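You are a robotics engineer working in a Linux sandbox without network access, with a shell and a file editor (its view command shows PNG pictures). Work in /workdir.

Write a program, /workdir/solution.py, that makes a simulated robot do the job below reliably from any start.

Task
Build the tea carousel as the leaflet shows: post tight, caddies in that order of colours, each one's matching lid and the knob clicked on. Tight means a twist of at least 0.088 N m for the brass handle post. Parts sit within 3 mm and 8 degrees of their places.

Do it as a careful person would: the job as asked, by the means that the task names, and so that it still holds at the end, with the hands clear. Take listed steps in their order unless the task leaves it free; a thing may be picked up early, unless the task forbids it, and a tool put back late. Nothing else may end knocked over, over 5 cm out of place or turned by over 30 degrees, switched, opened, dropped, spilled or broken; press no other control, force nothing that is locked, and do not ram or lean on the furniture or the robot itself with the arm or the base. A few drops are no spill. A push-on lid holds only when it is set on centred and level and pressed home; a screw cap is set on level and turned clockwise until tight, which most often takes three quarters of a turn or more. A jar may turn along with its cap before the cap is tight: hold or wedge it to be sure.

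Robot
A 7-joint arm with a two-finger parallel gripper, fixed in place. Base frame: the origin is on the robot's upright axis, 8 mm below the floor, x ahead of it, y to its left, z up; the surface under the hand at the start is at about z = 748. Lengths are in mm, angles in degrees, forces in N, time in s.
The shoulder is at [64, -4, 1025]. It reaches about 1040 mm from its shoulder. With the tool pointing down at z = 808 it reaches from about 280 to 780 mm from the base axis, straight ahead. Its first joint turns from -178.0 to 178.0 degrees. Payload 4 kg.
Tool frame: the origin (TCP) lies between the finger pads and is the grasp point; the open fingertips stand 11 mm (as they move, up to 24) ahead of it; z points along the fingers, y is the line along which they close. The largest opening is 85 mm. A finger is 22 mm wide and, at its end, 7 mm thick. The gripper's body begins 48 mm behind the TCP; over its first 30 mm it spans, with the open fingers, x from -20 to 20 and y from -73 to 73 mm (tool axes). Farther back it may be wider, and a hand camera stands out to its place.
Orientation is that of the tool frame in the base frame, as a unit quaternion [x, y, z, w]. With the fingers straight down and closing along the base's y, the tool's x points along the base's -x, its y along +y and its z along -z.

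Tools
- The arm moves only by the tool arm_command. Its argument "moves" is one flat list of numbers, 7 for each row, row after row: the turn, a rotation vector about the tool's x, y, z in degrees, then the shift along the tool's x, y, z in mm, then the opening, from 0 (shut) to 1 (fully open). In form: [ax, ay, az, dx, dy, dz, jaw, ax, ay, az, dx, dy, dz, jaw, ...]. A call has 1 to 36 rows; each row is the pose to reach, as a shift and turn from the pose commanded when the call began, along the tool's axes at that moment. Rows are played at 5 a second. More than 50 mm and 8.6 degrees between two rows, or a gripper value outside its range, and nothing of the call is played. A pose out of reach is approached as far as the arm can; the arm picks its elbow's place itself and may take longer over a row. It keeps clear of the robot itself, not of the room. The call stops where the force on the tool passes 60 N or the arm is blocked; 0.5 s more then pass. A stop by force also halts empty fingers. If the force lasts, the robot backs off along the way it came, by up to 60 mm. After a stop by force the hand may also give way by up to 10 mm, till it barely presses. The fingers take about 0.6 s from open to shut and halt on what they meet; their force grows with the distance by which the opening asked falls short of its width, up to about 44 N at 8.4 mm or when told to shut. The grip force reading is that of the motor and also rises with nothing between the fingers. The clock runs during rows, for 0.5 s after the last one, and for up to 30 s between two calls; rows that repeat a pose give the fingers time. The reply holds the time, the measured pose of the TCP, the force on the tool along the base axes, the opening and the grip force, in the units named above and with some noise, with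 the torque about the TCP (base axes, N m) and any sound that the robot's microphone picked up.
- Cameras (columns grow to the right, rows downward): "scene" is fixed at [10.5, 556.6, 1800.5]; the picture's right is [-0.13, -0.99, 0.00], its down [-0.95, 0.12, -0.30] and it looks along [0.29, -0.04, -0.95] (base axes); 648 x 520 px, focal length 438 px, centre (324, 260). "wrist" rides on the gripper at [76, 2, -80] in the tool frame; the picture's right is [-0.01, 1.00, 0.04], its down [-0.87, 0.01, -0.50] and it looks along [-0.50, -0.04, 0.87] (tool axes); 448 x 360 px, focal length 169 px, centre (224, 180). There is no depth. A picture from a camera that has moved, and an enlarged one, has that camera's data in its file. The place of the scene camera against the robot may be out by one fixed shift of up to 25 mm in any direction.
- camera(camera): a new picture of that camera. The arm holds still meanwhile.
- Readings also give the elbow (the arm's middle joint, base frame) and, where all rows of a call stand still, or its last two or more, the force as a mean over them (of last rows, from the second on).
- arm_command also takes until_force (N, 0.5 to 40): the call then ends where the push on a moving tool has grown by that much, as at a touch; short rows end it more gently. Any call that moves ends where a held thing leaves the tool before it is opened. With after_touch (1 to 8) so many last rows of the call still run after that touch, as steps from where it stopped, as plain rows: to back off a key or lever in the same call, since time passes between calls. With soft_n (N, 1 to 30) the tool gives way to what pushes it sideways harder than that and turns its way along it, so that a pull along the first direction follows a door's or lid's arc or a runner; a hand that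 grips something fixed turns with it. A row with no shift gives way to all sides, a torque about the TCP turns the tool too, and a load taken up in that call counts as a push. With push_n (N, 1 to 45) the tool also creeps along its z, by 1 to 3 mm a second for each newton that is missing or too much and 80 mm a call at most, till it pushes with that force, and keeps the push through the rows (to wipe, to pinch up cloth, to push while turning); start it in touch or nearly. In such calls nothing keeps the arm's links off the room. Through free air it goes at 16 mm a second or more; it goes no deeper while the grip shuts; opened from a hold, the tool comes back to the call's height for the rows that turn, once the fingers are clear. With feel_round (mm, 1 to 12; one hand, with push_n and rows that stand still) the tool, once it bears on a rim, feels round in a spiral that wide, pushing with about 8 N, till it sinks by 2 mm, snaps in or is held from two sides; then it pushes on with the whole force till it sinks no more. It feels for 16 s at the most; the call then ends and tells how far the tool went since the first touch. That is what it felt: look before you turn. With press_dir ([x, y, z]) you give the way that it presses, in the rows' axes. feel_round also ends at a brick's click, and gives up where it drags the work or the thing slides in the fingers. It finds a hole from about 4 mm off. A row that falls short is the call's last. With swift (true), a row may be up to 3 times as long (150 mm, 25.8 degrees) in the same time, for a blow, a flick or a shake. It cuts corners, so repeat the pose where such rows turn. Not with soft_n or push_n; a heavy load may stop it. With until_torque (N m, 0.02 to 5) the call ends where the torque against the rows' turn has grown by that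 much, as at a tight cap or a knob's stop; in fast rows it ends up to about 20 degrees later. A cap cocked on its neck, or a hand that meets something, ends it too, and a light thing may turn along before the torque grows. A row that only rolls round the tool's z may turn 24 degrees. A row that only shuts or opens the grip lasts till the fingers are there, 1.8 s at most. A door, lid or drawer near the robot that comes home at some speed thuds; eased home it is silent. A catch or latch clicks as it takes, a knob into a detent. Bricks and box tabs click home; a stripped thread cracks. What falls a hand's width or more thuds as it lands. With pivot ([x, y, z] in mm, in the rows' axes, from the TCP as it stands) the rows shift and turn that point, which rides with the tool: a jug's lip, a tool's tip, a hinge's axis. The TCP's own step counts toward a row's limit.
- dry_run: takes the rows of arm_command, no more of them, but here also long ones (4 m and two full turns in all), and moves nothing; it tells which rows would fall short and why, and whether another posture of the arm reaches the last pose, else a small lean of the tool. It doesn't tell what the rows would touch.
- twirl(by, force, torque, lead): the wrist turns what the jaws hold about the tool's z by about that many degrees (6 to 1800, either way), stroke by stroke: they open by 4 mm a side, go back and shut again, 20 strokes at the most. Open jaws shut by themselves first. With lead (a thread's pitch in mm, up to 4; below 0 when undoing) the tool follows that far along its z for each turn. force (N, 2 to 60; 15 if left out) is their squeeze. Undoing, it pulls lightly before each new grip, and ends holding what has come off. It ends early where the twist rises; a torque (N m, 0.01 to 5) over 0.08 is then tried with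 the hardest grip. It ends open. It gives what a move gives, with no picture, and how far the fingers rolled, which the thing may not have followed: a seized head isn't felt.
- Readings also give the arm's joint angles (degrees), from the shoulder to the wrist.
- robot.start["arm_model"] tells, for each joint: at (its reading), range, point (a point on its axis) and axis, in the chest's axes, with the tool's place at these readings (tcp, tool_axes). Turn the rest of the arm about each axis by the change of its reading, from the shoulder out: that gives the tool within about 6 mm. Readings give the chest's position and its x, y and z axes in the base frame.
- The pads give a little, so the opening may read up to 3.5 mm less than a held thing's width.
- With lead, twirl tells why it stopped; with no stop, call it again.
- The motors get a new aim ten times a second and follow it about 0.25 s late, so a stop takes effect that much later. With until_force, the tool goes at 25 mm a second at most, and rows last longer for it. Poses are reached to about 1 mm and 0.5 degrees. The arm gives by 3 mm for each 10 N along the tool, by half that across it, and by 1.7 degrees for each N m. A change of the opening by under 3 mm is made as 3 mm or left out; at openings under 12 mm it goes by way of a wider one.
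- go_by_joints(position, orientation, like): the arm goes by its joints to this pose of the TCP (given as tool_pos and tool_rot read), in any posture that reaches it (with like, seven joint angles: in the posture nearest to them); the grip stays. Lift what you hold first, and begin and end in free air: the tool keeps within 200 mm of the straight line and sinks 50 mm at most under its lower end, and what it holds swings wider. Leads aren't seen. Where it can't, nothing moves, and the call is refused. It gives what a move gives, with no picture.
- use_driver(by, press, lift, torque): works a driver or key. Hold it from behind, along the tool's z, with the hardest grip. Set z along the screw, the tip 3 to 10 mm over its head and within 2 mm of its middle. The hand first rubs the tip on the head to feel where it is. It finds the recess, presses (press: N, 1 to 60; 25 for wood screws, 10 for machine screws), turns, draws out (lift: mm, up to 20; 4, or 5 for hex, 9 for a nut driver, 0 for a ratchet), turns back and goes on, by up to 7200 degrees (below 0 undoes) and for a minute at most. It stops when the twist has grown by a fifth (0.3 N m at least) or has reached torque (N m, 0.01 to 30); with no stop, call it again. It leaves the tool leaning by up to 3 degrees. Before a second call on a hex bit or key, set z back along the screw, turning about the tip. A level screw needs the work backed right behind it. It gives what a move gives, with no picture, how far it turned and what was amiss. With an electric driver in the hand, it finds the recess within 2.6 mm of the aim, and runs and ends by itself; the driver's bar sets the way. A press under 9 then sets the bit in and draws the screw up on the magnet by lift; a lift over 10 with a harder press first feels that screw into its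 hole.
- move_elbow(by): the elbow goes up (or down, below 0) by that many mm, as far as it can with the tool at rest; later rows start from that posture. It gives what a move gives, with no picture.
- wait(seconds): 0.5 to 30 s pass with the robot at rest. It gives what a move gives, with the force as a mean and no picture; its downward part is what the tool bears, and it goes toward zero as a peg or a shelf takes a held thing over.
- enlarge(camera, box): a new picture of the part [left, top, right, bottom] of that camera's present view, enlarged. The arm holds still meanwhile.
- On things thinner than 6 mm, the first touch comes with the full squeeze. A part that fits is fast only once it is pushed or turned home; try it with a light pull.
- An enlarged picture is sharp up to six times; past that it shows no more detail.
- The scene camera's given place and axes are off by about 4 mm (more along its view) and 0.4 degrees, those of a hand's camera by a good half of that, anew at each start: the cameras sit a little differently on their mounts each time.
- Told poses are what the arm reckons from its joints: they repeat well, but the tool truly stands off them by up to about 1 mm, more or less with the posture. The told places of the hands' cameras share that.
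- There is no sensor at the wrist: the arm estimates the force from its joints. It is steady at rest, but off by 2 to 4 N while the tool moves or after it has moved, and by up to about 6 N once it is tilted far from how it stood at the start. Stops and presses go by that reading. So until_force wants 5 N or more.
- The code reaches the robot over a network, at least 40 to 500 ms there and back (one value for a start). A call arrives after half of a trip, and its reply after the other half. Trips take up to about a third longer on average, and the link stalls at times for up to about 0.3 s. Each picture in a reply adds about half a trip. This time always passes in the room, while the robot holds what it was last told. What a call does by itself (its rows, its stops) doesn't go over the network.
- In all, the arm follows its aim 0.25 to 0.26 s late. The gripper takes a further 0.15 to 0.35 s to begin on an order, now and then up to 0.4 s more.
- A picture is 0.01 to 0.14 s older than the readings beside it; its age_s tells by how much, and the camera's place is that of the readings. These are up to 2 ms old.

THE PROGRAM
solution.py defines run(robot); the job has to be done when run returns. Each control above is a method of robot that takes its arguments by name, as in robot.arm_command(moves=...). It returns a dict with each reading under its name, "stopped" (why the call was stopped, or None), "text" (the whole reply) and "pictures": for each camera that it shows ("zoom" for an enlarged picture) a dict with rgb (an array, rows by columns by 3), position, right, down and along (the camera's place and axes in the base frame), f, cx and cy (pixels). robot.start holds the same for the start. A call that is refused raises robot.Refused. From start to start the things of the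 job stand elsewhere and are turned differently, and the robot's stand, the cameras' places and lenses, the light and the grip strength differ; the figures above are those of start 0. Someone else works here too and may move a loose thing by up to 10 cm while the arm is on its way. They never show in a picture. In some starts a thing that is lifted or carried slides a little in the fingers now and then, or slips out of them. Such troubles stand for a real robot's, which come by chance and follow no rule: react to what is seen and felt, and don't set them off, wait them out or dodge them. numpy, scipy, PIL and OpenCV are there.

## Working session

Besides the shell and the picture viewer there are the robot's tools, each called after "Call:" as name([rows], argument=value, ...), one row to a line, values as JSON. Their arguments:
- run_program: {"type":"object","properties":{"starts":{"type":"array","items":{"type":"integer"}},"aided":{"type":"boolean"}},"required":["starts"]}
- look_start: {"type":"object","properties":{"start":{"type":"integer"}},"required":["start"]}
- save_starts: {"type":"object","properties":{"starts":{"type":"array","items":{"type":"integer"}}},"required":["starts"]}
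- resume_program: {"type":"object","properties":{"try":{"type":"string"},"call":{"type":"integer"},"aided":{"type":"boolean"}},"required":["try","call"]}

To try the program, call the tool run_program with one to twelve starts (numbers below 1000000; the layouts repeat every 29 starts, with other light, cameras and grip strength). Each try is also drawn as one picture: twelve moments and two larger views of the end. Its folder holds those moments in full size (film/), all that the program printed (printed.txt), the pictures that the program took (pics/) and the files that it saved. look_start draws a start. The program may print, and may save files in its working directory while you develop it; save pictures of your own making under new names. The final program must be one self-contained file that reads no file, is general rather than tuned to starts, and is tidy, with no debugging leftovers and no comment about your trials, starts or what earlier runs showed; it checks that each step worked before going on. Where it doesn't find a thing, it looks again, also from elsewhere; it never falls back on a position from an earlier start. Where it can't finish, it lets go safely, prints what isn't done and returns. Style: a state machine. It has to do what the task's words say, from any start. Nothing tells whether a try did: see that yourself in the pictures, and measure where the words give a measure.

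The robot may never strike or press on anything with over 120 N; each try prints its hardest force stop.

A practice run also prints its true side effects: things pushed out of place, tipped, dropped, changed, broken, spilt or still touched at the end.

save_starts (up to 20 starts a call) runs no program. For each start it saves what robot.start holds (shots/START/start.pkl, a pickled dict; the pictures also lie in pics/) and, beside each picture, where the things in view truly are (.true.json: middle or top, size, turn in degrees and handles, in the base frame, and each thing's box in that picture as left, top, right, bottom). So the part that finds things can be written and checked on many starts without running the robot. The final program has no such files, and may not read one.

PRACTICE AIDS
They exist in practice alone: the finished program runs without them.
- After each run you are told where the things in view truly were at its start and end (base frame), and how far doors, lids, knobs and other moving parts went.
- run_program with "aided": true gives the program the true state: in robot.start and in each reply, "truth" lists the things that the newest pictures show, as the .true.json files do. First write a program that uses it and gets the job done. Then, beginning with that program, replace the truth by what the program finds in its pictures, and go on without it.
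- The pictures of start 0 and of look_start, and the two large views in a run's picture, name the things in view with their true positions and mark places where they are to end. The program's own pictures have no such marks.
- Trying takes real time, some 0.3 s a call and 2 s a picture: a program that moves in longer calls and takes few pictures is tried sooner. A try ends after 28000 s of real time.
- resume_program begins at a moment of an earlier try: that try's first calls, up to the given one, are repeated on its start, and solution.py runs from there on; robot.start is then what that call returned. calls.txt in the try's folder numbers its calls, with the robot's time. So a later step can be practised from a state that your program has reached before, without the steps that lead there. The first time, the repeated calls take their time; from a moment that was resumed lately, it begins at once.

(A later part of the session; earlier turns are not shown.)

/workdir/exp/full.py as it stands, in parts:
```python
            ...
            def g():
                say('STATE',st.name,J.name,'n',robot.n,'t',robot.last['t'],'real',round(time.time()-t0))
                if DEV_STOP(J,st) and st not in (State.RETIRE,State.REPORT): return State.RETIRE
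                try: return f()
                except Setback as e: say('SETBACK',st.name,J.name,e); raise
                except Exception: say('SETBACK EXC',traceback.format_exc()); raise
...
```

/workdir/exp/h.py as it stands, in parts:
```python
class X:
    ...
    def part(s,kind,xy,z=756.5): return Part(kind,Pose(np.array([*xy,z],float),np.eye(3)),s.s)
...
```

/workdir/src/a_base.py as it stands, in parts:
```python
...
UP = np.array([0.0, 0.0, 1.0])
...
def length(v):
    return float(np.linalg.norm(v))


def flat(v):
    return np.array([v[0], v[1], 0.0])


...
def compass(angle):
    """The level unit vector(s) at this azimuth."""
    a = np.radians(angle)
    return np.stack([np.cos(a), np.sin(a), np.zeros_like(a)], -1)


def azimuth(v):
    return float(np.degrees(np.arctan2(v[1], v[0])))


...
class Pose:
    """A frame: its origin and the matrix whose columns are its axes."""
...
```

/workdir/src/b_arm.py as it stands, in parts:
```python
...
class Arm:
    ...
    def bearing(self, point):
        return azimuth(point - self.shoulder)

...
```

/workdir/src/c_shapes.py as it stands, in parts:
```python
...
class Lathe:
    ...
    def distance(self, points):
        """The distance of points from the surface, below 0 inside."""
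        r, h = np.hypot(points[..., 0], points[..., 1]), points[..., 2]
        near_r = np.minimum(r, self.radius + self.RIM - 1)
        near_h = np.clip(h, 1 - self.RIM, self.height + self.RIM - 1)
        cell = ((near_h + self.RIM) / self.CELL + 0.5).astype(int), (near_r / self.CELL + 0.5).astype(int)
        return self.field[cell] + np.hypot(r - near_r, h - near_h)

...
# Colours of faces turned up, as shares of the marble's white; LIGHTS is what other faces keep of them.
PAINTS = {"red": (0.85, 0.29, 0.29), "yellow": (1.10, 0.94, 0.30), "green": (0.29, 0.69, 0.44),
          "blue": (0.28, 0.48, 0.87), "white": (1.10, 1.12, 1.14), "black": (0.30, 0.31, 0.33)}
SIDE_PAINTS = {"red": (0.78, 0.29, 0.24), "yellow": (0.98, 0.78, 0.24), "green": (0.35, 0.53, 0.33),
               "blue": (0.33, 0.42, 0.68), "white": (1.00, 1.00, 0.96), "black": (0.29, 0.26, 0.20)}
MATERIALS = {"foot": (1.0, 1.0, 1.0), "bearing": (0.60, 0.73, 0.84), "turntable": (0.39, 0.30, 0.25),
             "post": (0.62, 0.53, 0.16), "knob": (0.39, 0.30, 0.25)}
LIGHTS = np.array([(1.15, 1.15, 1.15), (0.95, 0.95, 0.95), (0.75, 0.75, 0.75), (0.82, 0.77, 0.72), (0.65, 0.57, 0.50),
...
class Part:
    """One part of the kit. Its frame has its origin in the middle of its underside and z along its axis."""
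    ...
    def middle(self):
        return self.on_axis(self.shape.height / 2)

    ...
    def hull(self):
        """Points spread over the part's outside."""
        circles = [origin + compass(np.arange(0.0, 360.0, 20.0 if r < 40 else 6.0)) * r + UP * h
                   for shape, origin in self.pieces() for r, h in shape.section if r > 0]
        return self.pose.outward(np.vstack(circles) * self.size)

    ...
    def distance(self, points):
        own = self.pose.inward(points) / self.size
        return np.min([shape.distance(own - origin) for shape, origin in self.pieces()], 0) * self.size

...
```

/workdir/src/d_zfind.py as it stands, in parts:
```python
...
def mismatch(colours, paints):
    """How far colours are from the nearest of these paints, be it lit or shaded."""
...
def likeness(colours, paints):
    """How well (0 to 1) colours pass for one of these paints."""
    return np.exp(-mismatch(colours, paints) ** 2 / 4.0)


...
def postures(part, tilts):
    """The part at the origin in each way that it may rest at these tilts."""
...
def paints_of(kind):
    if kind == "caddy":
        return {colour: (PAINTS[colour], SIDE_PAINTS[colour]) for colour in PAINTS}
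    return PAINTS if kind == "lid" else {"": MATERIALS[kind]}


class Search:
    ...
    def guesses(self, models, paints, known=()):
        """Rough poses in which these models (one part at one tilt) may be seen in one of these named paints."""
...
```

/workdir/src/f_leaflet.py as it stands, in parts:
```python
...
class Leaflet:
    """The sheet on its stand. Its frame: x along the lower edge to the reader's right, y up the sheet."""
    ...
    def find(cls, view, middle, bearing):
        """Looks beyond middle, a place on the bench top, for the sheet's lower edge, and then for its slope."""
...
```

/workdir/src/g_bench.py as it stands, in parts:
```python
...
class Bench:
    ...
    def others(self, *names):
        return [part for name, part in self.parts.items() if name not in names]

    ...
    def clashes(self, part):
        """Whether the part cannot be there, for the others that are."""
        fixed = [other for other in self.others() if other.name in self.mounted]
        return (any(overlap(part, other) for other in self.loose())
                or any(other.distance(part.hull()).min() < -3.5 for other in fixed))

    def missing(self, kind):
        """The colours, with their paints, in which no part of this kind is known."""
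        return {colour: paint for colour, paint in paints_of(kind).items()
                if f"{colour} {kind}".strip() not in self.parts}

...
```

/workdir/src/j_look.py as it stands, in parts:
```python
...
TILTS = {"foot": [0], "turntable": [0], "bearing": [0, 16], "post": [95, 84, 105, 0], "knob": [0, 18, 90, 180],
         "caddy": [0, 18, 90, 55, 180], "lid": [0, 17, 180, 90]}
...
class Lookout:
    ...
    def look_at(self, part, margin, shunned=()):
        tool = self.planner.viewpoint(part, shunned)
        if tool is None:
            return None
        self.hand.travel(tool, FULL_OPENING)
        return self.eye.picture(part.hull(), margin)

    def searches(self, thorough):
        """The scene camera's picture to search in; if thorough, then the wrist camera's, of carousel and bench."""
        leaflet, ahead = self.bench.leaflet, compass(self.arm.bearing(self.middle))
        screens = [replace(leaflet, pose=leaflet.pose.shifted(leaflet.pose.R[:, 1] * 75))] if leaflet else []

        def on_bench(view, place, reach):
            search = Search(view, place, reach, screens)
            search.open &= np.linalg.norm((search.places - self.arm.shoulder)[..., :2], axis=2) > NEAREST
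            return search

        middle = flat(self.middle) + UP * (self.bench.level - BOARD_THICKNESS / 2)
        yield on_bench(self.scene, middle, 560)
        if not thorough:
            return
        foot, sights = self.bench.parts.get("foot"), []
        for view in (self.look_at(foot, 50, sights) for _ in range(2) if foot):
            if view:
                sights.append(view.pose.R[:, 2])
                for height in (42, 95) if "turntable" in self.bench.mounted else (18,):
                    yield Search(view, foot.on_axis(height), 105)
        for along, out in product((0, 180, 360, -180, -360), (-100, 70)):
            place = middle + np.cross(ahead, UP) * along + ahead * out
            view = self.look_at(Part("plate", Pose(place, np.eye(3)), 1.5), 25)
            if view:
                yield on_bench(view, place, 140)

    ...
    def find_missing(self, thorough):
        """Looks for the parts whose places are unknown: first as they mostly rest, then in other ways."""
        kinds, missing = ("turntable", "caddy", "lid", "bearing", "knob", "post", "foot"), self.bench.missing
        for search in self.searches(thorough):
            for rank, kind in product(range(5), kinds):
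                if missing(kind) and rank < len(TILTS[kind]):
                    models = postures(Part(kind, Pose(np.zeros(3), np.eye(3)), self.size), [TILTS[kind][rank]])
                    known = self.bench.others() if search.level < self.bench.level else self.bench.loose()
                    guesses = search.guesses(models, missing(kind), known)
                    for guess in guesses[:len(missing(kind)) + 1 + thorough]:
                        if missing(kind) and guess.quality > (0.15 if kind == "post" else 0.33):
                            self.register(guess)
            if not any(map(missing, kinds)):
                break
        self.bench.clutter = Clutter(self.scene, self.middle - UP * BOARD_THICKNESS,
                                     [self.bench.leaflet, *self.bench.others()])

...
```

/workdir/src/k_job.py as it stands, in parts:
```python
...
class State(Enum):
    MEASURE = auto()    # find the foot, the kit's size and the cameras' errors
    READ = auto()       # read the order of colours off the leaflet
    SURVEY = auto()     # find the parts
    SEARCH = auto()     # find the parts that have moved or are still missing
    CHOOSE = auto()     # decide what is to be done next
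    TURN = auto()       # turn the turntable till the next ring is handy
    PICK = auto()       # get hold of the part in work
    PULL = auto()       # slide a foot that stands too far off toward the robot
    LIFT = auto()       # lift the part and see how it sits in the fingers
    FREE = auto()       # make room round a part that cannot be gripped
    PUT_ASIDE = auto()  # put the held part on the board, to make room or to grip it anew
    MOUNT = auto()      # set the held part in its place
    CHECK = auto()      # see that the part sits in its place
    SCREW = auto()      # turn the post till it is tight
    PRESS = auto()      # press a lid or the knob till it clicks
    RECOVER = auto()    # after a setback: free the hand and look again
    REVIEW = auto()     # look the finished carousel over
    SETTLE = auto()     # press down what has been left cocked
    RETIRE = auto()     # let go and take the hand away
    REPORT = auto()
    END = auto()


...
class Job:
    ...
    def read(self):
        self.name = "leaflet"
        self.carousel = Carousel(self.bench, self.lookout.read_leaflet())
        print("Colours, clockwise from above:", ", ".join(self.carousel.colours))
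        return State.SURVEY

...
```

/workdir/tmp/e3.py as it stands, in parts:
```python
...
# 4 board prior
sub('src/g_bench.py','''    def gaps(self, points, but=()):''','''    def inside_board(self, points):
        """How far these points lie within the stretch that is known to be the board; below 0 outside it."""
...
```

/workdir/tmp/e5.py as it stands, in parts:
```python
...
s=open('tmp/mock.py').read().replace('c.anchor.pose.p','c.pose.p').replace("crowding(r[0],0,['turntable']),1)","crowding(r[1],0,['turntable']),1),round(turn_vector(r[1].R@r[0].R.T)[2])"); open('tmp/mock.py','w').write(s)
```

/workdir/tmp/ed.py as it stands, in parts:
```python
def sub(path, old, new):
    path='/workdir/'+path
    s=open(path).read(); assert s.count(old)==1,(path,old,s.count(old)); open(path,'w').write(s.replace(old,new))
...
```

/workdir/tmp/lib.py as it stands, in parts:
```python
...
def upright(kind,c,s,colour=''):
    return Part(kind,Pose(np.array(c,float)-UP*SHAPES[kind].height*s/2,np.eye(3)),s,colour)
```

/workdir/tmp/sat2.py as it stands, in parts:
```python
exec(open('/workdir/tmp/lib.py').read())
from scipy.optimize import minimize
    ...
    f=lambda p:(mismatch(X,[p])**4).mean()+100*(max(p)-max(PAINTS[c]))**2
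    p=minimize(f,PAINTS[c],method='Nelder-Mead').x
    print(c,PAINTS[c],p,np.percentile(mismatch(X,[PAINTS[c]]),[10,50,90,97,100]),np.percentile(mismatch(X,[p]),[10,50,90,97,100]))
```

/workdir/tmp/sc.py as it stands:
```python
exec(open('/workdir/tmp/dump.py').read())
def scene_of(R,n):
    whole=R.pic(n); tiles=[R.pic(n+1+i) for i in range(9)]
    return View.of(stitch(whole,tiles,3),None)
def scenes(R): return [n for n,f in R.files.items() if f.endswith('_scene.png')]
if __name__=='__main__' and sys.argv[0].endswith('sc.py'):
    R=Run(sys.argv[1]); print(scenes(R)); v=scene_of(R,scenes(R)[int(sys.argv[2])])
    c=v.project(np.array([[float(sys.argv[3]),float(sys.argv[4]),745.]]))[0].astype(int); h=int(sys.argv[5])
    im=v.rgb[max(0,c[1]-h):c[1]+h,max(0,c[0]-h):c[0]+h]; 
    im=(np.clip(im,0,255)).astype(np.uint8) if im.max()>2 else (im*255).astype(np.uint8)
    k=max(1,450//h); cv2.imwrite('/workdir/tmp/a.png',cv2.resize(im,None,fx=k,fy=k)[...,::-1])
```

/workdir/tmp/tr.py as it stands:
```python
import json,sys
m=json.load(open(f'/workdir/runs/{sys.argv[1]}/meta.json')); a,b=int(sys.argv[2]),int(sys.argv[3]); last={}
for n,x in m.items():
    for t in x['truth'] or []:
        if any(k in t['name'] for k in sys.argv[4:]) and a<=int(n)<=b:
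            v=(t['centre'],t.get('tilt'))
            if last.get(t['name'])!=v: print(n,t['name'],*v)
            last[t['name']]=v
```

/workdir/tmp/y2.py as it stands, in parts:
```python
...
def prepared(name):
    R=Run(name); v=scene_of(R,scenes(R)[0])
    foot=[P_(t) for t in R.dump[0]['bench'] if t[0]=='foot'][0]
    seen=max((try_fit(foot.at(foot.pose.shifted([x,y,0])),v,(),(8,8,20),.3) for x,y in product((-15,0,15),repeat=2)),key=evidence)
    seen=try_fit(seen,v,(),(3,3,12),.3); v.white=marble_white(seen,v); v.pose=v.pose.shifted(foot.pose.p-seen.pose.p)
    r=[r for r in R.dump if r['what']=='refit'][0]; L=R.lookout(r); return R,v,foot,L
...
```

```bash
cd /workdir && cat > tmp/sat3.py <<'E'
exec(open('/workdir/tmp/lib.py').read())
from scipy.optimize import minimize
np.set_printoptions(linewidth=200,suppress=True,precision=2)
D={**pickle.load(open('/workdir/tmp/colA.pkl','rb')),**pickle.load(open('/workdir/tmp/colB.pkl','rb'))}
rows=[(k,*r) for k,v in D.items() for r in v if len(r[3])>=14]
def report():
  for name in sorted({r[2] for r in rows},key=lambda n:n.split()[::-1]):
    kind=name.split()[-1]; col=name.split()[0] if ' ' in name else ''; P=paints_of(kind); s=f'{name:14}'
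    for cam in ('scene','wrist'):
        rr=[r for r in rows if r[2]==name and r[1]==cam]
        m=np.array([likeness(r[4],[P[col]]).mean() for r in rr])
        margin=np.array([min([float(mismatch(np.median(r[4],0),[P[c]])) for c in P if c!=col]+[9])-float(mismatch(np.median(r[4],0),[P[col]])) for r in rr])
        s+=f' | {cam} n{len(rr)} {np.percentile(m,[0,10,50])} margin {margin.min():.1f}'
    print(s)
report()
PAINTS.update(red=(0.86,0.35,0.37),yellow=(1.10,0.97,0.39),green=(0.33,0.69,0.47),blue=(0.31,0.50,0.87))
for name in ('post','knob','bearing','turntable'):
    rr=[r for r in rows if r[2]==name]
    f=lambda p:np.mean([1/(likeness(r[4][::3],[p]).mean()+.05)**2 for r in rr])
    print(name,MATERIALS[name],minimize(f,MATERIALS[name],method='Nelder-Mead',options=dict(xatol=.003,fatol=.003)).x)
for c in SIDE_PAINTS:
    rr=[r for r in rows if r[2]==c+' caddy']
    f=lambda p:np.mean([1/(likeness(r[4][::2],[(PAINTS[c],p)]).mean()+.05)**2 for r in rr])
    print(c,SIDE_PAINTS[c],minimize(f,SIDE_PAINTS[c],method='Nelder-Mead',options=dict(xatol=.003,fatol=.003)).x)
report()
E
export OMP_NUM_THREADS=1; python3 tmp/sat3.py
```

```text
bearing        | scene n33 [0.87 0.92 0.97] margin 8.3 | wrist n37 [0.77 0.87 0.95] margin 8.0
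black caddy    | scene n27 [0.84 0.88 0.93] margin 0.9 | wrist n38 [0.63 0.89 0.93] margin 0.2
blue caddy     | scene n31 [0.62 0.78 0.84] margin 0.1 | wrist n36 [0.25 0.74 0.87] margin -1.7
green caddy    | scene n32 [0.55 0.76 0.85] margin 0.2 | wrist n36 [0.58 0.79 0.86] margin 1.1
red caddy      | scene n33 [0.59 0.7  0.8 ] margin 2.3 | wrist n43 [0.44 0.53 0.8 ] margin 0.9
white caddy    | scene n33 [0.94 0.96 0.98] margin 1.5 | wrist n38 [0.92 0.96 0.98] margin 0.7
yellow caddy   | scene n33 [0.29 0.66 0.81] margin 0.9 | wrist n35 [0.28 0.7  0.87] margin 0.4
knob           | scene n33 [0.69 0.79 0.85] margin 8.2 | wrist n33 [0.69 0.75 0.81] margin 8.4
black lid      | scene n33 [0.73 0.76 0.85] margin 1.3 | wrist n39 [0.75 0.81 0.87] margin 0.7
blue lid       | scene n33 [0.69 0.78 0.87] margin 3.1 | wrist n38 [0.73 0.78 0.85] margin 3.3
green lid      | scene n33 [0.51 0.7  0.84] margin 1.9 | wrist n33 [0.69 0.75 0.84] margin 2.5
red lid        | scene n33 [0.31 0.55 0.82] margin 1.8 | wrist n37 [0.53 0.65 0.81] margin 2.4
white lid      | scene n33 [0.92 0.95 0.98] margin 2.5 | wrist n42 [0.94 0.96 0.98] margin 2.3
yellow lid     | scene n32 [0.36 0.76 0.89] margin 1.3 | wrist n32 [0.61 0.78 0.93] margin 2.9
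post           | scene n33 [0.4  0.56 0.74] margin 7.2 | wrist n76 [0.01 0.47 0.73] margin 5.0
turntable      | scene n33 [0.78 0.81 0.85] margin 8.2 | wrist n38 [0.64 0.67 0.74] margin 8.0
post (0.62, 0.53, 0.16) [0.66 0.59 0.27]
knob (0.39, 0.3, 0.25) [0.42 0.3  0.24]
bearing (0.6, 0.73, 0.84) [0.79 0.98 1.16]
turntable (0.39, 0.3, 0.25) [0.36 0.3  0.27]
red (0.78, 0.29, 0.24) [0.7  0.35 0.28]
yellow (0.98, 0.78, 0.24) [0.97 0.78 0.19]
green (0.35, 0.53, 0.33) [0.44 0.63 0.38]
blue (0.33, 0.42, 0.68) [0.46 0.52 0.77]
white (1.0, 1.0, 0.96) [1.   0.95 0.89]
black (0.29, 0.26, 0.2) [0.35 0.29 0.23]
bearing        | scene n33 [0.87 0.92 0.97] margin 8.3 | wrist n37 [0.77 0.87 0.95] margin 8.0
black caddy    | scene n27 [0.84 0.88 0.93] margin 0.9 | wrist n38 [0.63 0.89 0.93] margin 0.2
blue caddy     | scene n31 [0.62 0.78 0.84] margin 0.1 | wrist n36 [0.25 0.74 0.87] margin -1.7
green caddy    | scene n32 [0.55 0.76 0.86] margin 0.2 | wrist n36 [0.58 0.79 0.87] margin 1.1
red caddy      | scene n33 [0.6  0.71 0.82] margin 2.1 | wrist n43 [0.45 0.54 0.82] margin 0.4
white caddy    | scene n33 [0.94 0.96 0.98] margin 1.5 | wrist n38 [0.92 0.96 0.98] margin 0.7
yellow caddy   | scene n33 [0.66 0.76 0.89] margin 1.9 | wrist n35 [0.62 0.71 0.91] margin 1.4
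knob           | scene n33 [0.69 0.79 0.85] margin 8.2 | wrist n33 [0.69 0.75 0.81] margin 8.4
black lid      | scene n33 [0.73 0.76 0.85] margin 1.0 | wrist n39 [0.75 0.81 0.87] margin 0.7
blue lid       | scene n33 [0.72 0.82 0.88] margin 3.5 | wrist n38 [0.7  0.76 0.86] margin 3.5
green lid      | scene n33 [0.74 0.82 0.88] margin 2.5 | wrist n33 [0.8  0.83 0.86] margin 3.1
red lid        | scene n33 [0.65 0.76 0.85] margin 2.9 | wrist n37 [0.61 0.73 0.86] margin 3.1
white lid      | scene n33 [0.92 0.95 0.98] margin 2.5 | wrist n42 [0.94 0.96 0.98] margin 2.3
yellow lid     | scene n32 [0.61 0.76 0.92] margin 2.5 | wrist n32 [0.59 0.74 0.9 ] margin 3.9
post           | scene n33 [0.4  0.56 0.74] margin 7.2 | wrist n76 [0.01 0.47 0.73] margin 5.0
turntable      | scene n33 [0.78 0.81 0.85] margin 8.2 | wrist n38 [0.64 0.67 0.74] margin 8.0
```

```bash
cd /workdir && cat > tmp/sat4.py <<'E'
exec(open('/workdir/tmp/sat3.py').read().split('def report')[0])
for r in rows:
    kind=r[2].split()[-1]; col=r[2].split()[0] if ' ' in r[2] else ''; P=paints_of(kind)
    m=likeness(r[4],[P[col]]).mean(); best=min(P,key=lambda c:mismatch(np.median(r[4],0),[P[c]]))
    if (kind in('post','caddy') and m<.48) or best!=col: print(r[0],r[1],r[2],round(r[3]),len(r[4]),np.median(r[4],0),round(m,2),best, likeness(r[4],[(0.64,0.56,0.23)]).mean().round(2) if kind=='post' else '')
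E
export OMP_NUM_THREADS=1; python3 tmp/sat4.py
```

```text
016_start2 wrist red caddy 0 72 [0.53 0.27 0.2 ] 0.44 red 
016_start8 wrist red caddy 90 241 [0.76 0.44 0.29] 0.44 red 
016_start8 wrist red caddy 90 241 [0.66 0.38 0.25] 0.47 red 
021_start13 scene yellow caddy 0 39 [0.97 0.78 0.35] 0.44 yellow 
021_start13 wrist blue caddy 13 15 [0.45 0.43 0.47] 0.25 black 
021_start13 wrist blue caddy 12 41 [0.43 0.43 0.51] 0.43 black 
021_start30 scene post 83 126 [0.53 0.4  0.19] 0.4  0.74
021_start30 scene yellow caddy 0 67 [0.78 0.62 0.31] 0.29 yellow 
021_start30 wrist post 84 117 [0.44 0.34 0.15] 0.44  0.76
021_start30 wrist post 84 123 [0.43 0.33 0.15] 0.46  0.76
021_start30 wrist yellow caddy 0 72 [0.64 0.5  0.26] 0.28 yellow 
021_start32 wrist post 95 117 [0.48 0.35 0.16] 0.45  0.78
021_start32 wrist post 95 126 [0.44 0.33 0.15] 0.47  0.77
021_start33 wrist post 103 117 [0.48 0.37 0.17] 0.45  0.78
021_start33 wrist post 103 117 [0.42 0.34 0.14] 0.46  0.78
021_start33 wrist post 104 126 [0.68 0.53 0.39] 0.01  0.12
026_start61 wrist post 95 117 [0.4  0.33 0.16] 0.38  0.77
026_start61 wrist post 95 126 [0.46 0.38 0.18] 0.44  0.78
026_start73 scene yellow caddy 0 60 [0.82 0.67 0.3 ] 0.42 yellow 
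```

```bash
cd /workdir && cat tmp/ed.py && cat > tmp/y3.py <<'E'
exec(open('/workdir/tmp/y2.py').read())
import time
NEW=dict(red=(0.86,0.35,0.37),yellow=(1.10,0.97,0.39),green=(0.33,0.69,0.47),blue=(0.31,0.50,0.87)); OLD=dict(PAINTS)
for name in sys.argv[1:]:
    R,v,foot,L=prepared(name); L.scene=v; L.middle=foot.pose.p; L.size=foot.size
    class A: shoulder=np.array([64,-4,1025.]); bearing=lambda s,p:azimuth(p-s.shoulder)
    L.arm=A(); L.bench.leaflet=Leaflet.find(v,L.middle-UP*9,L.arm.bearing(L.middle))
    S=next(L.searches(False)); s=name
    for nm in ('post','yellow lid','red lid'):
        p=L.bench.parts.get(nm)
        if p is None: p=upright('lid',(476,179,747),foot.size,'yellow')
        s+=f' | {nm}'
        for paints,post in ((OLD,(0.62,0.53,0.16)),(NEW,(0.64,0.56,0.23))):
            PAINTS.update(paints); MATERIALS['post']=post; t=time.time()
            tilt=min(TILTS[p.kind],key=lambda t:abs(t-p.tilt))
            G=S.guesses(postures(Part(p.kind,Pose(np.zeros(3),np.eye(3)),foot.size),[tilt]),{p.colour:paints_of(p.kind)[p.colour]},L.bench.others(nm))
            tr=max([g.quality for g in G if length(flat(g.middle-p.middle))<15]+[0]); fa=max([g.quality for g in G if length(flat(g.middle-p.middle))>=15]+[0])
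            s+=f' {tr:.2f}/{fa:.2f}'+(f'({time.time()-t:.0f}s)' if nm=='post' else '')
    print(s,flush=True)
E
export OMP_NUM_THREADS=1; cd runs; A=$(ls -d 021_*); B=$(ls -d 026_*); cd ..; (python3 tmp/y3.py $A & python3 tmp/y3.py $B; wait)
```

```text
def sub(path, old, new):
    path='/workdir/'+path
    s=open(path).read(); assert s.count(old)==1,(path,old,s.count(old)); open(path,'w').write(s.replace(old,new))
def between(path, start, end, new):
    path='/workdir/'+path
    s=open(path).read(); assert s.count(start)==1,(path,start,s.count(start)); a=s.index(start); b=s.index(end,a+1) if end else len(s)
    open(path,'w').write(s[:a]+new+s[b:])
026_start58 | post 0.39/0.08(1s) 0.44/0.17(18s) | yellow lid 0.87/0.00 0.86/0.08 | red lid 0.93/0.11 0.99/0.12
021_start10 | post 0.34/0.12(1s) 0.35/0.29(31s) | yellow lid 0.99/0.00 0.92/0.12 | red lid 0.85/0.00 0.83/0.08
026_start59 | post 0.34/0.08(1s) 0.33/0.15(14s) | yellow lid 0.84/0.00 0.81/0.07 | red lid 0.76/0.00 0.76/0.00
026_start60 | post 0.27/0.12(1s) 0.36/0.23(2s) | yellow lid 0.38/0.00 0.91/0.06 | red lid 0.88/0.00 1.02/0.10
026_start61 | post 0.31/0.05(1s) 0.45/0.16(1s) | yellow lid 0.94/0.00 0.96/0.08 | red lid 1.00/0.08 1.03/0.08
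026_start62 | post 0.36/0.00(1s) 0.43/0.11(1s) | yellow lid 0.82/0.00 0.84/0.06 | red lid 0.35/0.00 0.37/0.00
021_start13 | post 0.51/0.11(1s) 0.58/0.18(20s) | yellow lid 0.90/0.00 1.01/0.10 | red lid 0.82/0.00 0.80/0.08
021_start15 | post 0.40/0.13(1s) 0.40/0.17(2s) | yellow lid 0.97/0.00 1.11/0.00 | red lid 1.06/0.00 1.06/0.00
026_start63 | post 0.26/0.05(1s) 0.34/0.10(7s) | yellow lid 0.74/0.00 0.73/0.06 | red lid 0.95/0.00 0.91/0.10
021_start30 | post 0.14/0.00(1s) 0.31/0.08(2s) | yellow lid 0.70/0.00 0.82/0.00 | red lid 0.35/0.00 0.84/0.11
021_start32 | post 0.29/0.07(1s) 0.38/0.10(2s) | yellow lid 0.83/0.07 0.81/0.09 | red lid 0.88/0.09 0.91/0.14
026_start65 | post 0.43/0.11(1s) 0.47/0.17(6s) | yellow lid 1.14/0.11 1.08/0.12 | red lid 1.14/0.14 1.25/0.15
021_start33 | post 0.30/0.05(1s) 0.45/0.09(1s) | yellow lid 0.75/0.07 0.90/0.09 | red lid 0.19/0.00 0.26/0.09
026_start66 | post 0.47/0.08(1s) 0.49/0.12(4s) | yellow lid 1.00/0.00 0.90/0.00 | red lid 0.91/0.00 0.89/0.00
021_start35 | post 0.40/0.09(1s) 0.43/0.13(2s) | yellow lid 0.82/0.00 0.90/0.08 | red lid 0.86/0.00 0.94/0.10
026_start69 | post 0.19/0.05(1s) 0.26/0.13(2s) | yellow lid 0.32/0.00 0.82/0.06 | red lid 0.74/0.00 1.02/0.07
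021_start36 | post 0.42/0.00(1s) 0.47/0.12(2s) | yellow lid 0.90/0.00 1.06/0.10 | red lid 0.77/0.11 1.03/0.12
026_start70 | post 0.51/0.00(1s) 0.49/0.09(2s) | yellow lid 1.03/0.00 0.99/0.07 | red lid 1.06/0.00 1.00/0.06
021_start37 | post 0.63/0.07(1s) 0.62/0.17(21s) | yellow lid 1.05/0.00 1.12/0.12 | red lid 0.83/0.00 1.21/0.08
026_start71 | post 0.41/0.12(1s) 0.39/0.22(24s) | yellow lid 0.78/0.07 0.70/0.08 | red lid 0.69/0.00 0.76/0.00
021_start39 | post 0.34/0.12(1s) 0.34/0.17(3s) | yellow lid 0.96/0.06 0.96/0.09 | red lid 0.69/0.00 0.72/0.10
021_start40 | post 0.23/0.00(1s) 0.31/0.08(3s) | yellow lid 0.92/0.00 0.89/0.08 | red lid 0.99/0.09 0.99/0.10
026_start73 | post 0.20/0.07(1s) 0.29/0.17(4s) | yellow lid 0.78/0.00 0.92/0.05 | red lid 0.87/0.00 0.95/0.00
021_start44 | post 0.48/0.09(1s) 0.46/0.16(4s) | yellow lid 0.95/0.00 0.84/0.09 | red lid 0.92/0.00 0.89/0.00
```

```bash
cd /workdir && cat > /tmp/e.py <<'E'
exec(open('/workdir/tmp/ed.py').read())
sub('src/c_shapes.py','''PAINTS = {"red": (0.85, 0.29, 0.29), "yellow": (1.10, 0.94, 0.30), "green": (0.29, 0.69, 0.44),
          "blue": (0.28, 0.48, 0.87),''','''PAINTS = {"red": (0.86, 0.35, 0.37), "yellow": (1.10, 0.97, 0.39), "green": (0.33, 0.69, 0.47),
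          "blue": (0.31, 0.50, 0.87),''')
sub('src/c_shapes.py','"post": (0.62, 0.53, 0.16)','"post": (0.63, 0.55, 0.20)')
sub('src/j_look.py','''        for along, out in product((0, 180, 360, -180, -360), (-100, 70)):
            place = middle + np.cross(ahead, UP) * along + ahead * out
            view = self.look_at(Part("plate", Pose(place, np.eye(3)), 1.5), 25)
''','''        for radius, arc in ((radius, 180 * k) for radius, n in ((560, 2), (390, 2), (730, 3)) for k in range(-n, n + 1)):
            place = flat(self.arm.shoulder) + compass(ahead + np.degrees(arc / radius)) * radius + UP * middle[2]
            view = self.look_at(Part("plate", Pose(place, np.eye(3)), 1.5), 25)
''')
sub('src/j_look.py','leaflet, ahead = self.bench.leaflet, compass(self.arm.bearing(self.middle))','leaflet, ahead = self.bench.leaflet, self.arm.bearing(self.middle)')
sub('src/j_look.py','''                    for guess in guesses[:len(missing(kind)) + 1 + thorough]:
                        if missing(kind) and guess.quality > (0.15 if kind == "post" else 0.33):''','''                    least = (0.15 if kind == "post" else 0.33) * (0.7 if thorough else 1.0)
                    for guess in guesses[:len(missing(kind)) + 1 + thorough]:
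                        if missing(kind) and guess.quality > least:''')
sub('src/g_bench.py','''                or any(other.distance(part.hull()).min() < -3.5 for other in fixed))''','''                or any(other.distance(part.hull()).min() < -3.5 for other in fixed)
                or self.leaflet.distance(part.middle) < min(part.radius, part.height / 2) - 5)''')
E
python3 /tmp/e.py; tmp/calls 026_start58 691 724 200 | cut -c1-220; cat src/i_hand.py
```

```text
692 m18} t 1861.2 p [312.2,601.5,888.8] F [1.98,0.89,-0.61] Mz 0.04 w 43.2 46.0 q [44,72,-74,41,51,91,81] 
694 m3} t 1864.0 p [312.0,601.7,880.8] F [1.46,-0.12,-0.11] Mz 0.06 w 43.2 46.2 q [43,72,-74,43,51,90,81] 
695 m3} t 1865.5 p [310.6,602.0,878.8] F [0.75,0.75,-1.37] Mz 0.16 w 43.2 46.4 q [44,72,-73,42,52,90,81] 
696 m3} t 1867.2 p [311.7,602.1,875.5] F [1.16,2.2,-0.53] Mz 0.27 w 43.2 46.1 q [44,72,-73,42,52,90,81] 
697 m3} t 1868.8 p [311.8,602.3,873.3] F [0.81,0.91,1.4] Mz 0.2 w 43.2 46.4 q [43,73,-73,42,51,90,81] 
698 m9,uf7.0} t 1871.6 p [312.0,602.2,862.9] F [1.1,0.12,4.09] Mz 0.19 w 43.2 46.3 q [43,73,-73,44,52,88,80] 
699 m3} t 1874.2 p [312.2,602.1,863.3] F [1.71,1.07,-0.63] Mz 0.15 w 49.2 0.0 q [43,73,-73,44,52,88,80] 
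700 m6} t 1876.5 p [311.7,601.3,884.9] F [-0.23,-0.34,-3.56] Mz -0.13 w 49.2 0.1 q [43,71,-73,43,51,90,81] 
701 m10} t 1880.2 p [323.0,578.1,976.3] F [1.47,0.02,-1.27] Mz 0.0 w 85.2 0.0 q [39,55,-69,63,56,80,56] 
704 m8} t 1885.6 p [312.5,601.9,894.7] F [2.2,-0.29,-0.16] Mz 0.13 w 0.0 38.2 q [50,66,-64,45,56,90,68] 
705 m3} t 1887.3 p [312.5,601.9,894.7] F [2.28,0.06,0.09] Mz 0.14 w 0.0 37.9 q [50,66,-64,45,56,90,68] 
706 m14,uf7.0} t 1890.9 p [312.6,602.1,877.4] F [0.7,-0.2,1.2] Mz -0.04 w 0.0 36.3 q [49,68,-65,47,57,89,67] [heard: snap,"stopped in row 13: FORCE; the commanded pose now lies on the rows line,as far
707 m7,uf7.0} t 1893.0 p [312.2,602.2,877.4] F [2.1,0.3,0.3] Mz -0.05 w 0.0 37.4 q [49,68,-65,47,57,88,66] ["stopped in row 6: FORCE; the commanded pose now lies on the rows line,as far along as the t
708 m4} t 1894.9 p [312.1,602.2,881.0] F [1.99,0.15,-0.99] Mz -0.08 w 0.0 37.8 q [49,67,-65,47,57,88,66] 
709 m4} t 1896.9 p [312.1,601.8,894.9] F [2.22,1.05,-0.37] Mz -0.2 w 0.0 37.9 q [50,67,-65,45,56,90,68] 
710 m8} t 1900.3 p [323.2,578.2,976.4] F [1.38,0.07,-0.78] Mz -0.08 w 84.8 0.0 q [39,55,-69,63,56,80,56] 
712 m5} t 1904.7 p [324.6,578.8,977.2] F [1.49,0.22,0.22] Mz 0.0 w 84.8 0.0 q [40,55,-69,62,56,81,56] 
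721 m4} t 1914.7 p [324.6,578.8,977.2] F [1.56,0.28,0.35] Mz 0.0 w 84.8 0.0 q [40,55,-69,62,56,81,56] 
722 m3} t 1916.3 p [324.6,578.9,977.1] F [1.57,0.25,0.35] Mz 0.01 w 84.8 0.1 q [40,55,-69,62,56,81,56] 
723 m6} t 1918.6 p [321.3,572.2,1009.6] F [2.12,0.07,-0.58] Mz -0.09 w 84.8 0.0 q [40,52,-70,60,54,84,58] 
724 m5} t 1920.7 p [320.9,572.3,1058.0] F [1.44,-0.27,-0.73] Mz -0.04 w 84.8 0.0 q [42,50,-70,52,53,90,62] 

# ---------------------------------------------------------------- what the hand does

TOUCH = 7.0
ARM_GIVE = 0.6  # mm for each N along the tool
SETTLING_PRESS, HARDEST_PRESS = 20.0, 53.0
TIGHT = 0.088


class Hand:
    """Grips, carries, sets, presses and twists, and keeps track of what it holds."""

    def __init__(self, arm, planner, bench):
        self.arm, self.planner, self.bench = arm, planner, bench
        self.load = None  # the held part, posed in the tool frame
        self.load_width = 0.0
        self.origin = None  # the held part as it lay

    @property
    def held(self):
        return self.load.at(self.arm.pose @ self.load.pose)

    @held.setter
    def held(self, part):
        self.load = part.at(self.arm.pose.inverse() @ part.pose)

    @property
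    def grip(self):
        return Grip(self.arm.pose, self.load_width)

    @property
    def has_hold(self):
        return self.load is not None and self.arm.width > 4.0

    def travel(self, goal, opening=None):
        """Goes to goal, high enough to pass over any loose part."""
        widths = [self.arm.width] if opening is None else np.linspace(self.arm.width, min(opening, FULL_OPENING), 3)
        points = np.vstack([hand_points(round(width)) for width in widths])
        if self.load:
            points = np.vstack([points, self.load.hull()])
        self.arm.go(*self.planner.route(goal, points), opening=opening)

    def check_hold(self):
        if self.load and not self.has_hold:
            raise Setback(f"the {self.load.name} slipped out of the fingers")

    def feel_down(self, goal, speed=2.5):
        """Moves to goal or to a touch that is felt twice; gives how far above goal it ended."""
        for _ in range(5):
            before = self.arm.pose.p
            stopped = self.arm.move(goal, shift=speed, until_force=TOUCH)
            self.check_hold()
            if not stopped or length(self.arm.pose.p - before) < 1.0:
                break
        return self.arm.pose.p[2] - goal.p[2]

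    def line_up(self, goal):
        """Comes down to goal in short steps, each of which takes out what is left of the joints' play."""
        for height in (7.0, 4.5, 2.0, 0.0):
            self.arm.go(goal.raised(height))
            if length(flat(self.arm.pose.p - goal.p)) < 0.2:
                break

    def close_on(self, grip, name):
        """Comes down round a part and shuts the fingers on it."""
        if not self.arm.is_at(grip.tool, 3.0) and self.feel_down(grip.tool, 4.8) > 1.5:
            raise Setback(f"the fingers met something beside the {name}")
        if not self.arm.is_at(grip.tool, 0.4):
            self.arm.move(grip.tool)
        self.arm.set_jaw(0)
        if abs(self.arm.width - grip.width) > 4.0:
            raise Setback(f"the fingers did not get hold of the {name}")

    def take(self, part, grip):
        self.close_on(grip, part.name)
        self.held, self.load_width, self.origin = part, self.arm.width, part
        del self.bench.parts[part.name]

    def lift(self):
        aside = self.bench.out_from_under(self.held)
        if aside.any():
            self.arm.go(self.arm.pose.raised(2).shifted(aside), shift=6)
        self.arm.go(self.arm.pose.raised(25), shift=10)

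    def tool_for(self, place, like):
        """The pose of the tool, turned much like that one, which has the held part in this place."""
        R = turn(swing(like.R @ self.load.axis, place.axis)) @ like.R
        return Pose(place.pose.p - R @ self.load.pose.p, R)

    def slide_on(self, seat, joint):
        """Lowers the held part into its seat, and feels for the opening where it meets a rim."""
        arm, home = self.arm, self.tool_for(seat, self.arm.pose)
        entry, rest = joint.entry * seat.size, joint.proud * seat.size
        self.line_up(home.raised(entry + 2.5))
        for _ in range(4):
            self.feel_down(home.raised(rest - 4), 2.5 if entry < 20 else 4.0)
            if arm.pose.p[2] - home.p[2] < max(5.5, entry / 7):
                return
            arm.stay(6, push_n=9, feel_round=3, press_dir=[float(v) for v in -arm.pose.R[2]])
            home = home.shifted(flat(arm.pose.p - home.p))
            arm.move(arm.pose.raised(9 * ARM_GIVE))
        raise Setback(f"the {seat.name} does not go on")

    def let_go(self):
        """Opens a little and draws the fingers off the part."""
        part, self.load = self.held, None
        self.bench.add(part)
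        self.draw_off(part.hull()[:, 2].max())

    def draw_off(self, top):
        self.arm.set_jaw(self.arm.width + RELEASE_PLAY)
        grip = Grip(self.arm.pose, self.arm.width)
        rise = max(top + 12 - grip.tips()[:, 2].min(), 12.0)
        self.arm.move(self.arm.within_reach(grip.tool.shifted(grip.way_out * rise)), shift=12)

    def press_home(self, part, most):
        """Presses the part's top with the shut fingers, harder and harder, till it clicks or bears this force."""
        arm, tool = self.arm, self.planner.fingertip_on(part.top, part.name)
        if tool is None:
            raise Setback(f"the {part.name} is out of reach")
        self.travel(tool.raised(20), opening=0.0)
        arm.set_jaw(0)
        idle, arm.clicked = arm.force[2], False
        self.feel_down(tool.raised(-5))
        aim = 0.0
        while not arm.clicked and arm.force[2] - idle < most and arm.pose.p[2] > tool.p[2] - 10 and aim < 60:
            step = 3.0 if arm.force[2] - idle < 38 else 1.5
            aim += step
            if arm.move(arm.pose.raised(-step)):
                break
        arm.move(arm.pose.raised(aim + 4), shift=6)
        arm.go(tool.raised(20))

    def screw_stroke(self, post):
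        """Takes the post from above and turns it clockwise as far as the wrist goes."""
        self.grip_post(post, 135)
        self.arm.roll_by(min(self.arm.roll + 160, 290), advance=0.6)
        self.arm.set_jaw(self.arm.width + 10)

    def tighten(self, post):
        """Twists the post, pressing the foot onto the board till it holds against that; gives the twist."""
        arm = self.arm

        def mean_twist():
            readings = []
            for _ in range(10):
                arm.roll_by(3.5)
                readings.append(arm.twist)
            return np.mean(readings)

        self.grip_post(post, 70)
        arm.set_jaw(arm.width + 10)
        idle = mean_twist()
        arm.set_jaw(0)
        for push in (6, 14, 22):
            arm.stay(6, push_n=push)
            twist = float(mean_twist() - idle)
            if twist > 3 * TIGHT:
                break
        arm.move(arm.pose.raised(push * ARM_GIVE))
        arm.set_jaw(arm.width + 10)
        return twist

    def grip_post(self, post, heading):
        hold = HOLDS["post"][0]
        width = hold.diameter * post.size
        tool = Pose(post.on_axis(hold.height) + UP * (fingertip(width) - hold.depth),
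                    attitude(self.arm.bearing(post.pose.p) + heading))
        if length(tool.p - self.arm.pose.p) > 5:
            self.travel(self.arm.within_reach(tool.raised(65)), opening=width + 14)
            self.arm.go(tool.raised(50))
        else:
            self.arm.roll_by(np.clip(self.arm.joints(self.arm.pose)[6] - heading, self.arm.roll - 165, 300))
        self.close_on(Grip(Pose(tool.p, attitude(heading_and_lean(self.arm.pose.R)[0])), width), "post")

    def sweep(self, poses):
        """Sets the shut fingers down at the first of these poses, follows them, and rises again."""
        arm = self.arm
        self.travel(arm.within_reach(poses[0].raised(70)), opening=0.0)
        arm.set_jaw(0)
        if self.feel_down(poses[0], 4.8) > 6:
            raise Setback("the fingers met something on the way down")
        arm.move(*poses, shift=6, spin=4, until_force=14)
        arm.move(arm.within_reach(arm.pose.raised(70)), shift=20)
```

```bash
cd /workdir && python3 tmp/tr.py 026_start58 685 724 "blue caddy lid" "blue tea caddy" "white caddy lid" | cut -c1-200; tmp/calls 026_start58 400 724 220 | grep -A1 "heard" | cut -c1-150; tmp/say 026_start58 refit | tail -12
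```

```text
686 blue tea caddy [312.0, 602.0, 819.0] 0
686 blue caddy lid [417.0, 466.0, 764.0] 0
686 white caddy lid [326.0, 545.0, 845.0] 0
691 blue caddy lid [418.0, 466.0, 790.0] 0
693 blue caddy lid [313.0, 601.0, 872.0] 0
702 blue tea caddy [313.0, 602.0, 819.0] 0
702 blue caddy lid [313.0, 602.0, 847.0] 0
711 blue tea caddy [312.0, 602.0, 819.0] 0
528 m3} t 1388.5 p [312.2,605.0,875.5] F [-0.37,0.97,8.75] Mz -0.05 w 0.0 37.0 q [49,69,-67,46,59,89,81] [heard: snap]
529 m6} t 1390.8 p [313.5,604.0,880.5] F [0.65,-0.17,0.61] Mz -0.06 w 0.0 37.4 q [50,68,-67,45,59,90,82] 
--
565 m3} t 1486.8 p [315.4,610.5,875.4] F [2.28,-0.66,11.16] Mz -0.01 w 0.0 36.8 q [51,68,-63,44,56,88,68] [heard: snap]
566 m6} t 1489.1 p [316.0,610.1,880.7] F [1.81,-1.01,-0.83] Mz -0.06 w 0.0 37.9 q [51,68,-63,43,56,89,69] 
--
599 m6,uf7.0} t 1586.7 p [312.5,603.8,876.4] F [0.61,-2.87,7.95] Mz 0.01 w 0.0 37.2 q [49,68,-65,47,57,88,82] [heard: snap,"stopped in row 6: FORCE; t
600 m4} t 1588.6 p [312.4,603.3,879.5] F [0.81,-0.45,0.97] Mz -0.18 w 0.0 38.0 q [49,68,-65,47,57,88,82] 
--
636 m3} t 1690.9 p [314.1,606.9,875.6] F [1.73,-1.7,12.46] Mz -0.03 w 0.0 36.3 q [50,68,-64,46,56,88,82] [heard: snap]
637 m6} t 1693.2 p [314.8,605.7,880.8] F [0.71,0.59,-1.49] Mz -0.19 w 0.0 37.5 q [50,68,-64,45,56,89,83] 
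--
671 m7,uf7.0} t 1791.8 p [315.0,609.4,876.6] F [1.0,0.1,1.7] Mz 0.0 w 0.0 36.2 q [59,60,-26,44,22,80,-114] [heard: snap,"stopped in row 6: FORCE; the 
672 m6,uf7.0} t 1793.9 p [314.7,609.9,876.2] F [1.4,-1.5,1.0] Mz -0.04 w 0.0 37.7 q [59,59,-25,45,22,79,-115] ["stopped in row 5: FORCE; the commanded
--
706 m14,uf7.0} t 1890.9 p [312.6,602.1,877.4] F [0.7,-0.2,1.2] Mz -0.04 w 0.0 36.3 q [49,68,-65,47,57,89,67] [heard: snap,"stopped in row 13: FORCE; t
707 m7,uf7.0} t 1893.0 p [312.2,602.2,877.4] F [2.1,0.3,0.3] Mz -0.05 w 0.0 37.4 q [49,68,-65,47,57,88,66] ["stopped in row 6: FORCE; the commanded po
refit 686 blue lid [417.4,465.7,755.2] t0.3 q0.78 e194 d [0.7,0.0,-0.2] |[0.5,-0.3,-1.5] t0
refit 691 blue lid [417.4,466.0,781.0] t0.4 q0.69 e136 d [0.3,0.1,-0.0] |[-0.6,0.0,-1.7] t0
refit 693 blue lid [312.6,601.7,863.7] t0.5 q0.71 e143 d [-0.2,0.1,0.5] |[-0.3,0.8,-1.0] t0
refit 693 blue caddy [311.8,602.2,789.7] t0.2 q0.60 e147 d [-0.1,1.0,0.3] |[-0.1,0.2,-1.1] t0
refit 703 blue lid [313.0,602.2,839.1] t0.6 q0.59 e126 d [0.7,0.5,2.6] |[0.1,0.2,-0.6] t0
refit 714 knob [368.9,585.7,890.6] t0.3 q0.66 e126 d [0.2,-0.3,0.2] |[-0.1,0.8,-0.8] t0
refit 715 green lid [355.1,643.1,836.7] t0.3 q0.61 e136 d [0.6,0.5,0.3] |[0.1,0.1,-1.0] t0
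refit 716 yellow lid [411.3,626.3,837.0] t0.2 q0.65 e150 d [0.7,-0.2,0.6] |[0.3,0.3,-0.7] t0
refit 717 red lid [424.8,569.4,836.5] t0.5 q0.65 e68 d [0.0,-0.6,0.1] |[0.8,0.3,-1.2] t0
refit 718 black lid [382.4,529.5,836.4] t0.3 q0.64 e149 d [-0.5,0.1,0.1] |[0.4,0.5,24.7] t0
refit 719 white lid [326.1,546.0,837.5] t0.3 q0.68 e159 d [-0.7,0.7,1.2] |[0.1,1.1,-0.2] t0
refit 720 blue lid [312.9,602.7,838.8] t0.6 q0.61 e132 d [0.3,0.7,2.4] |[-0.1,0.7,-1.0] t0
```

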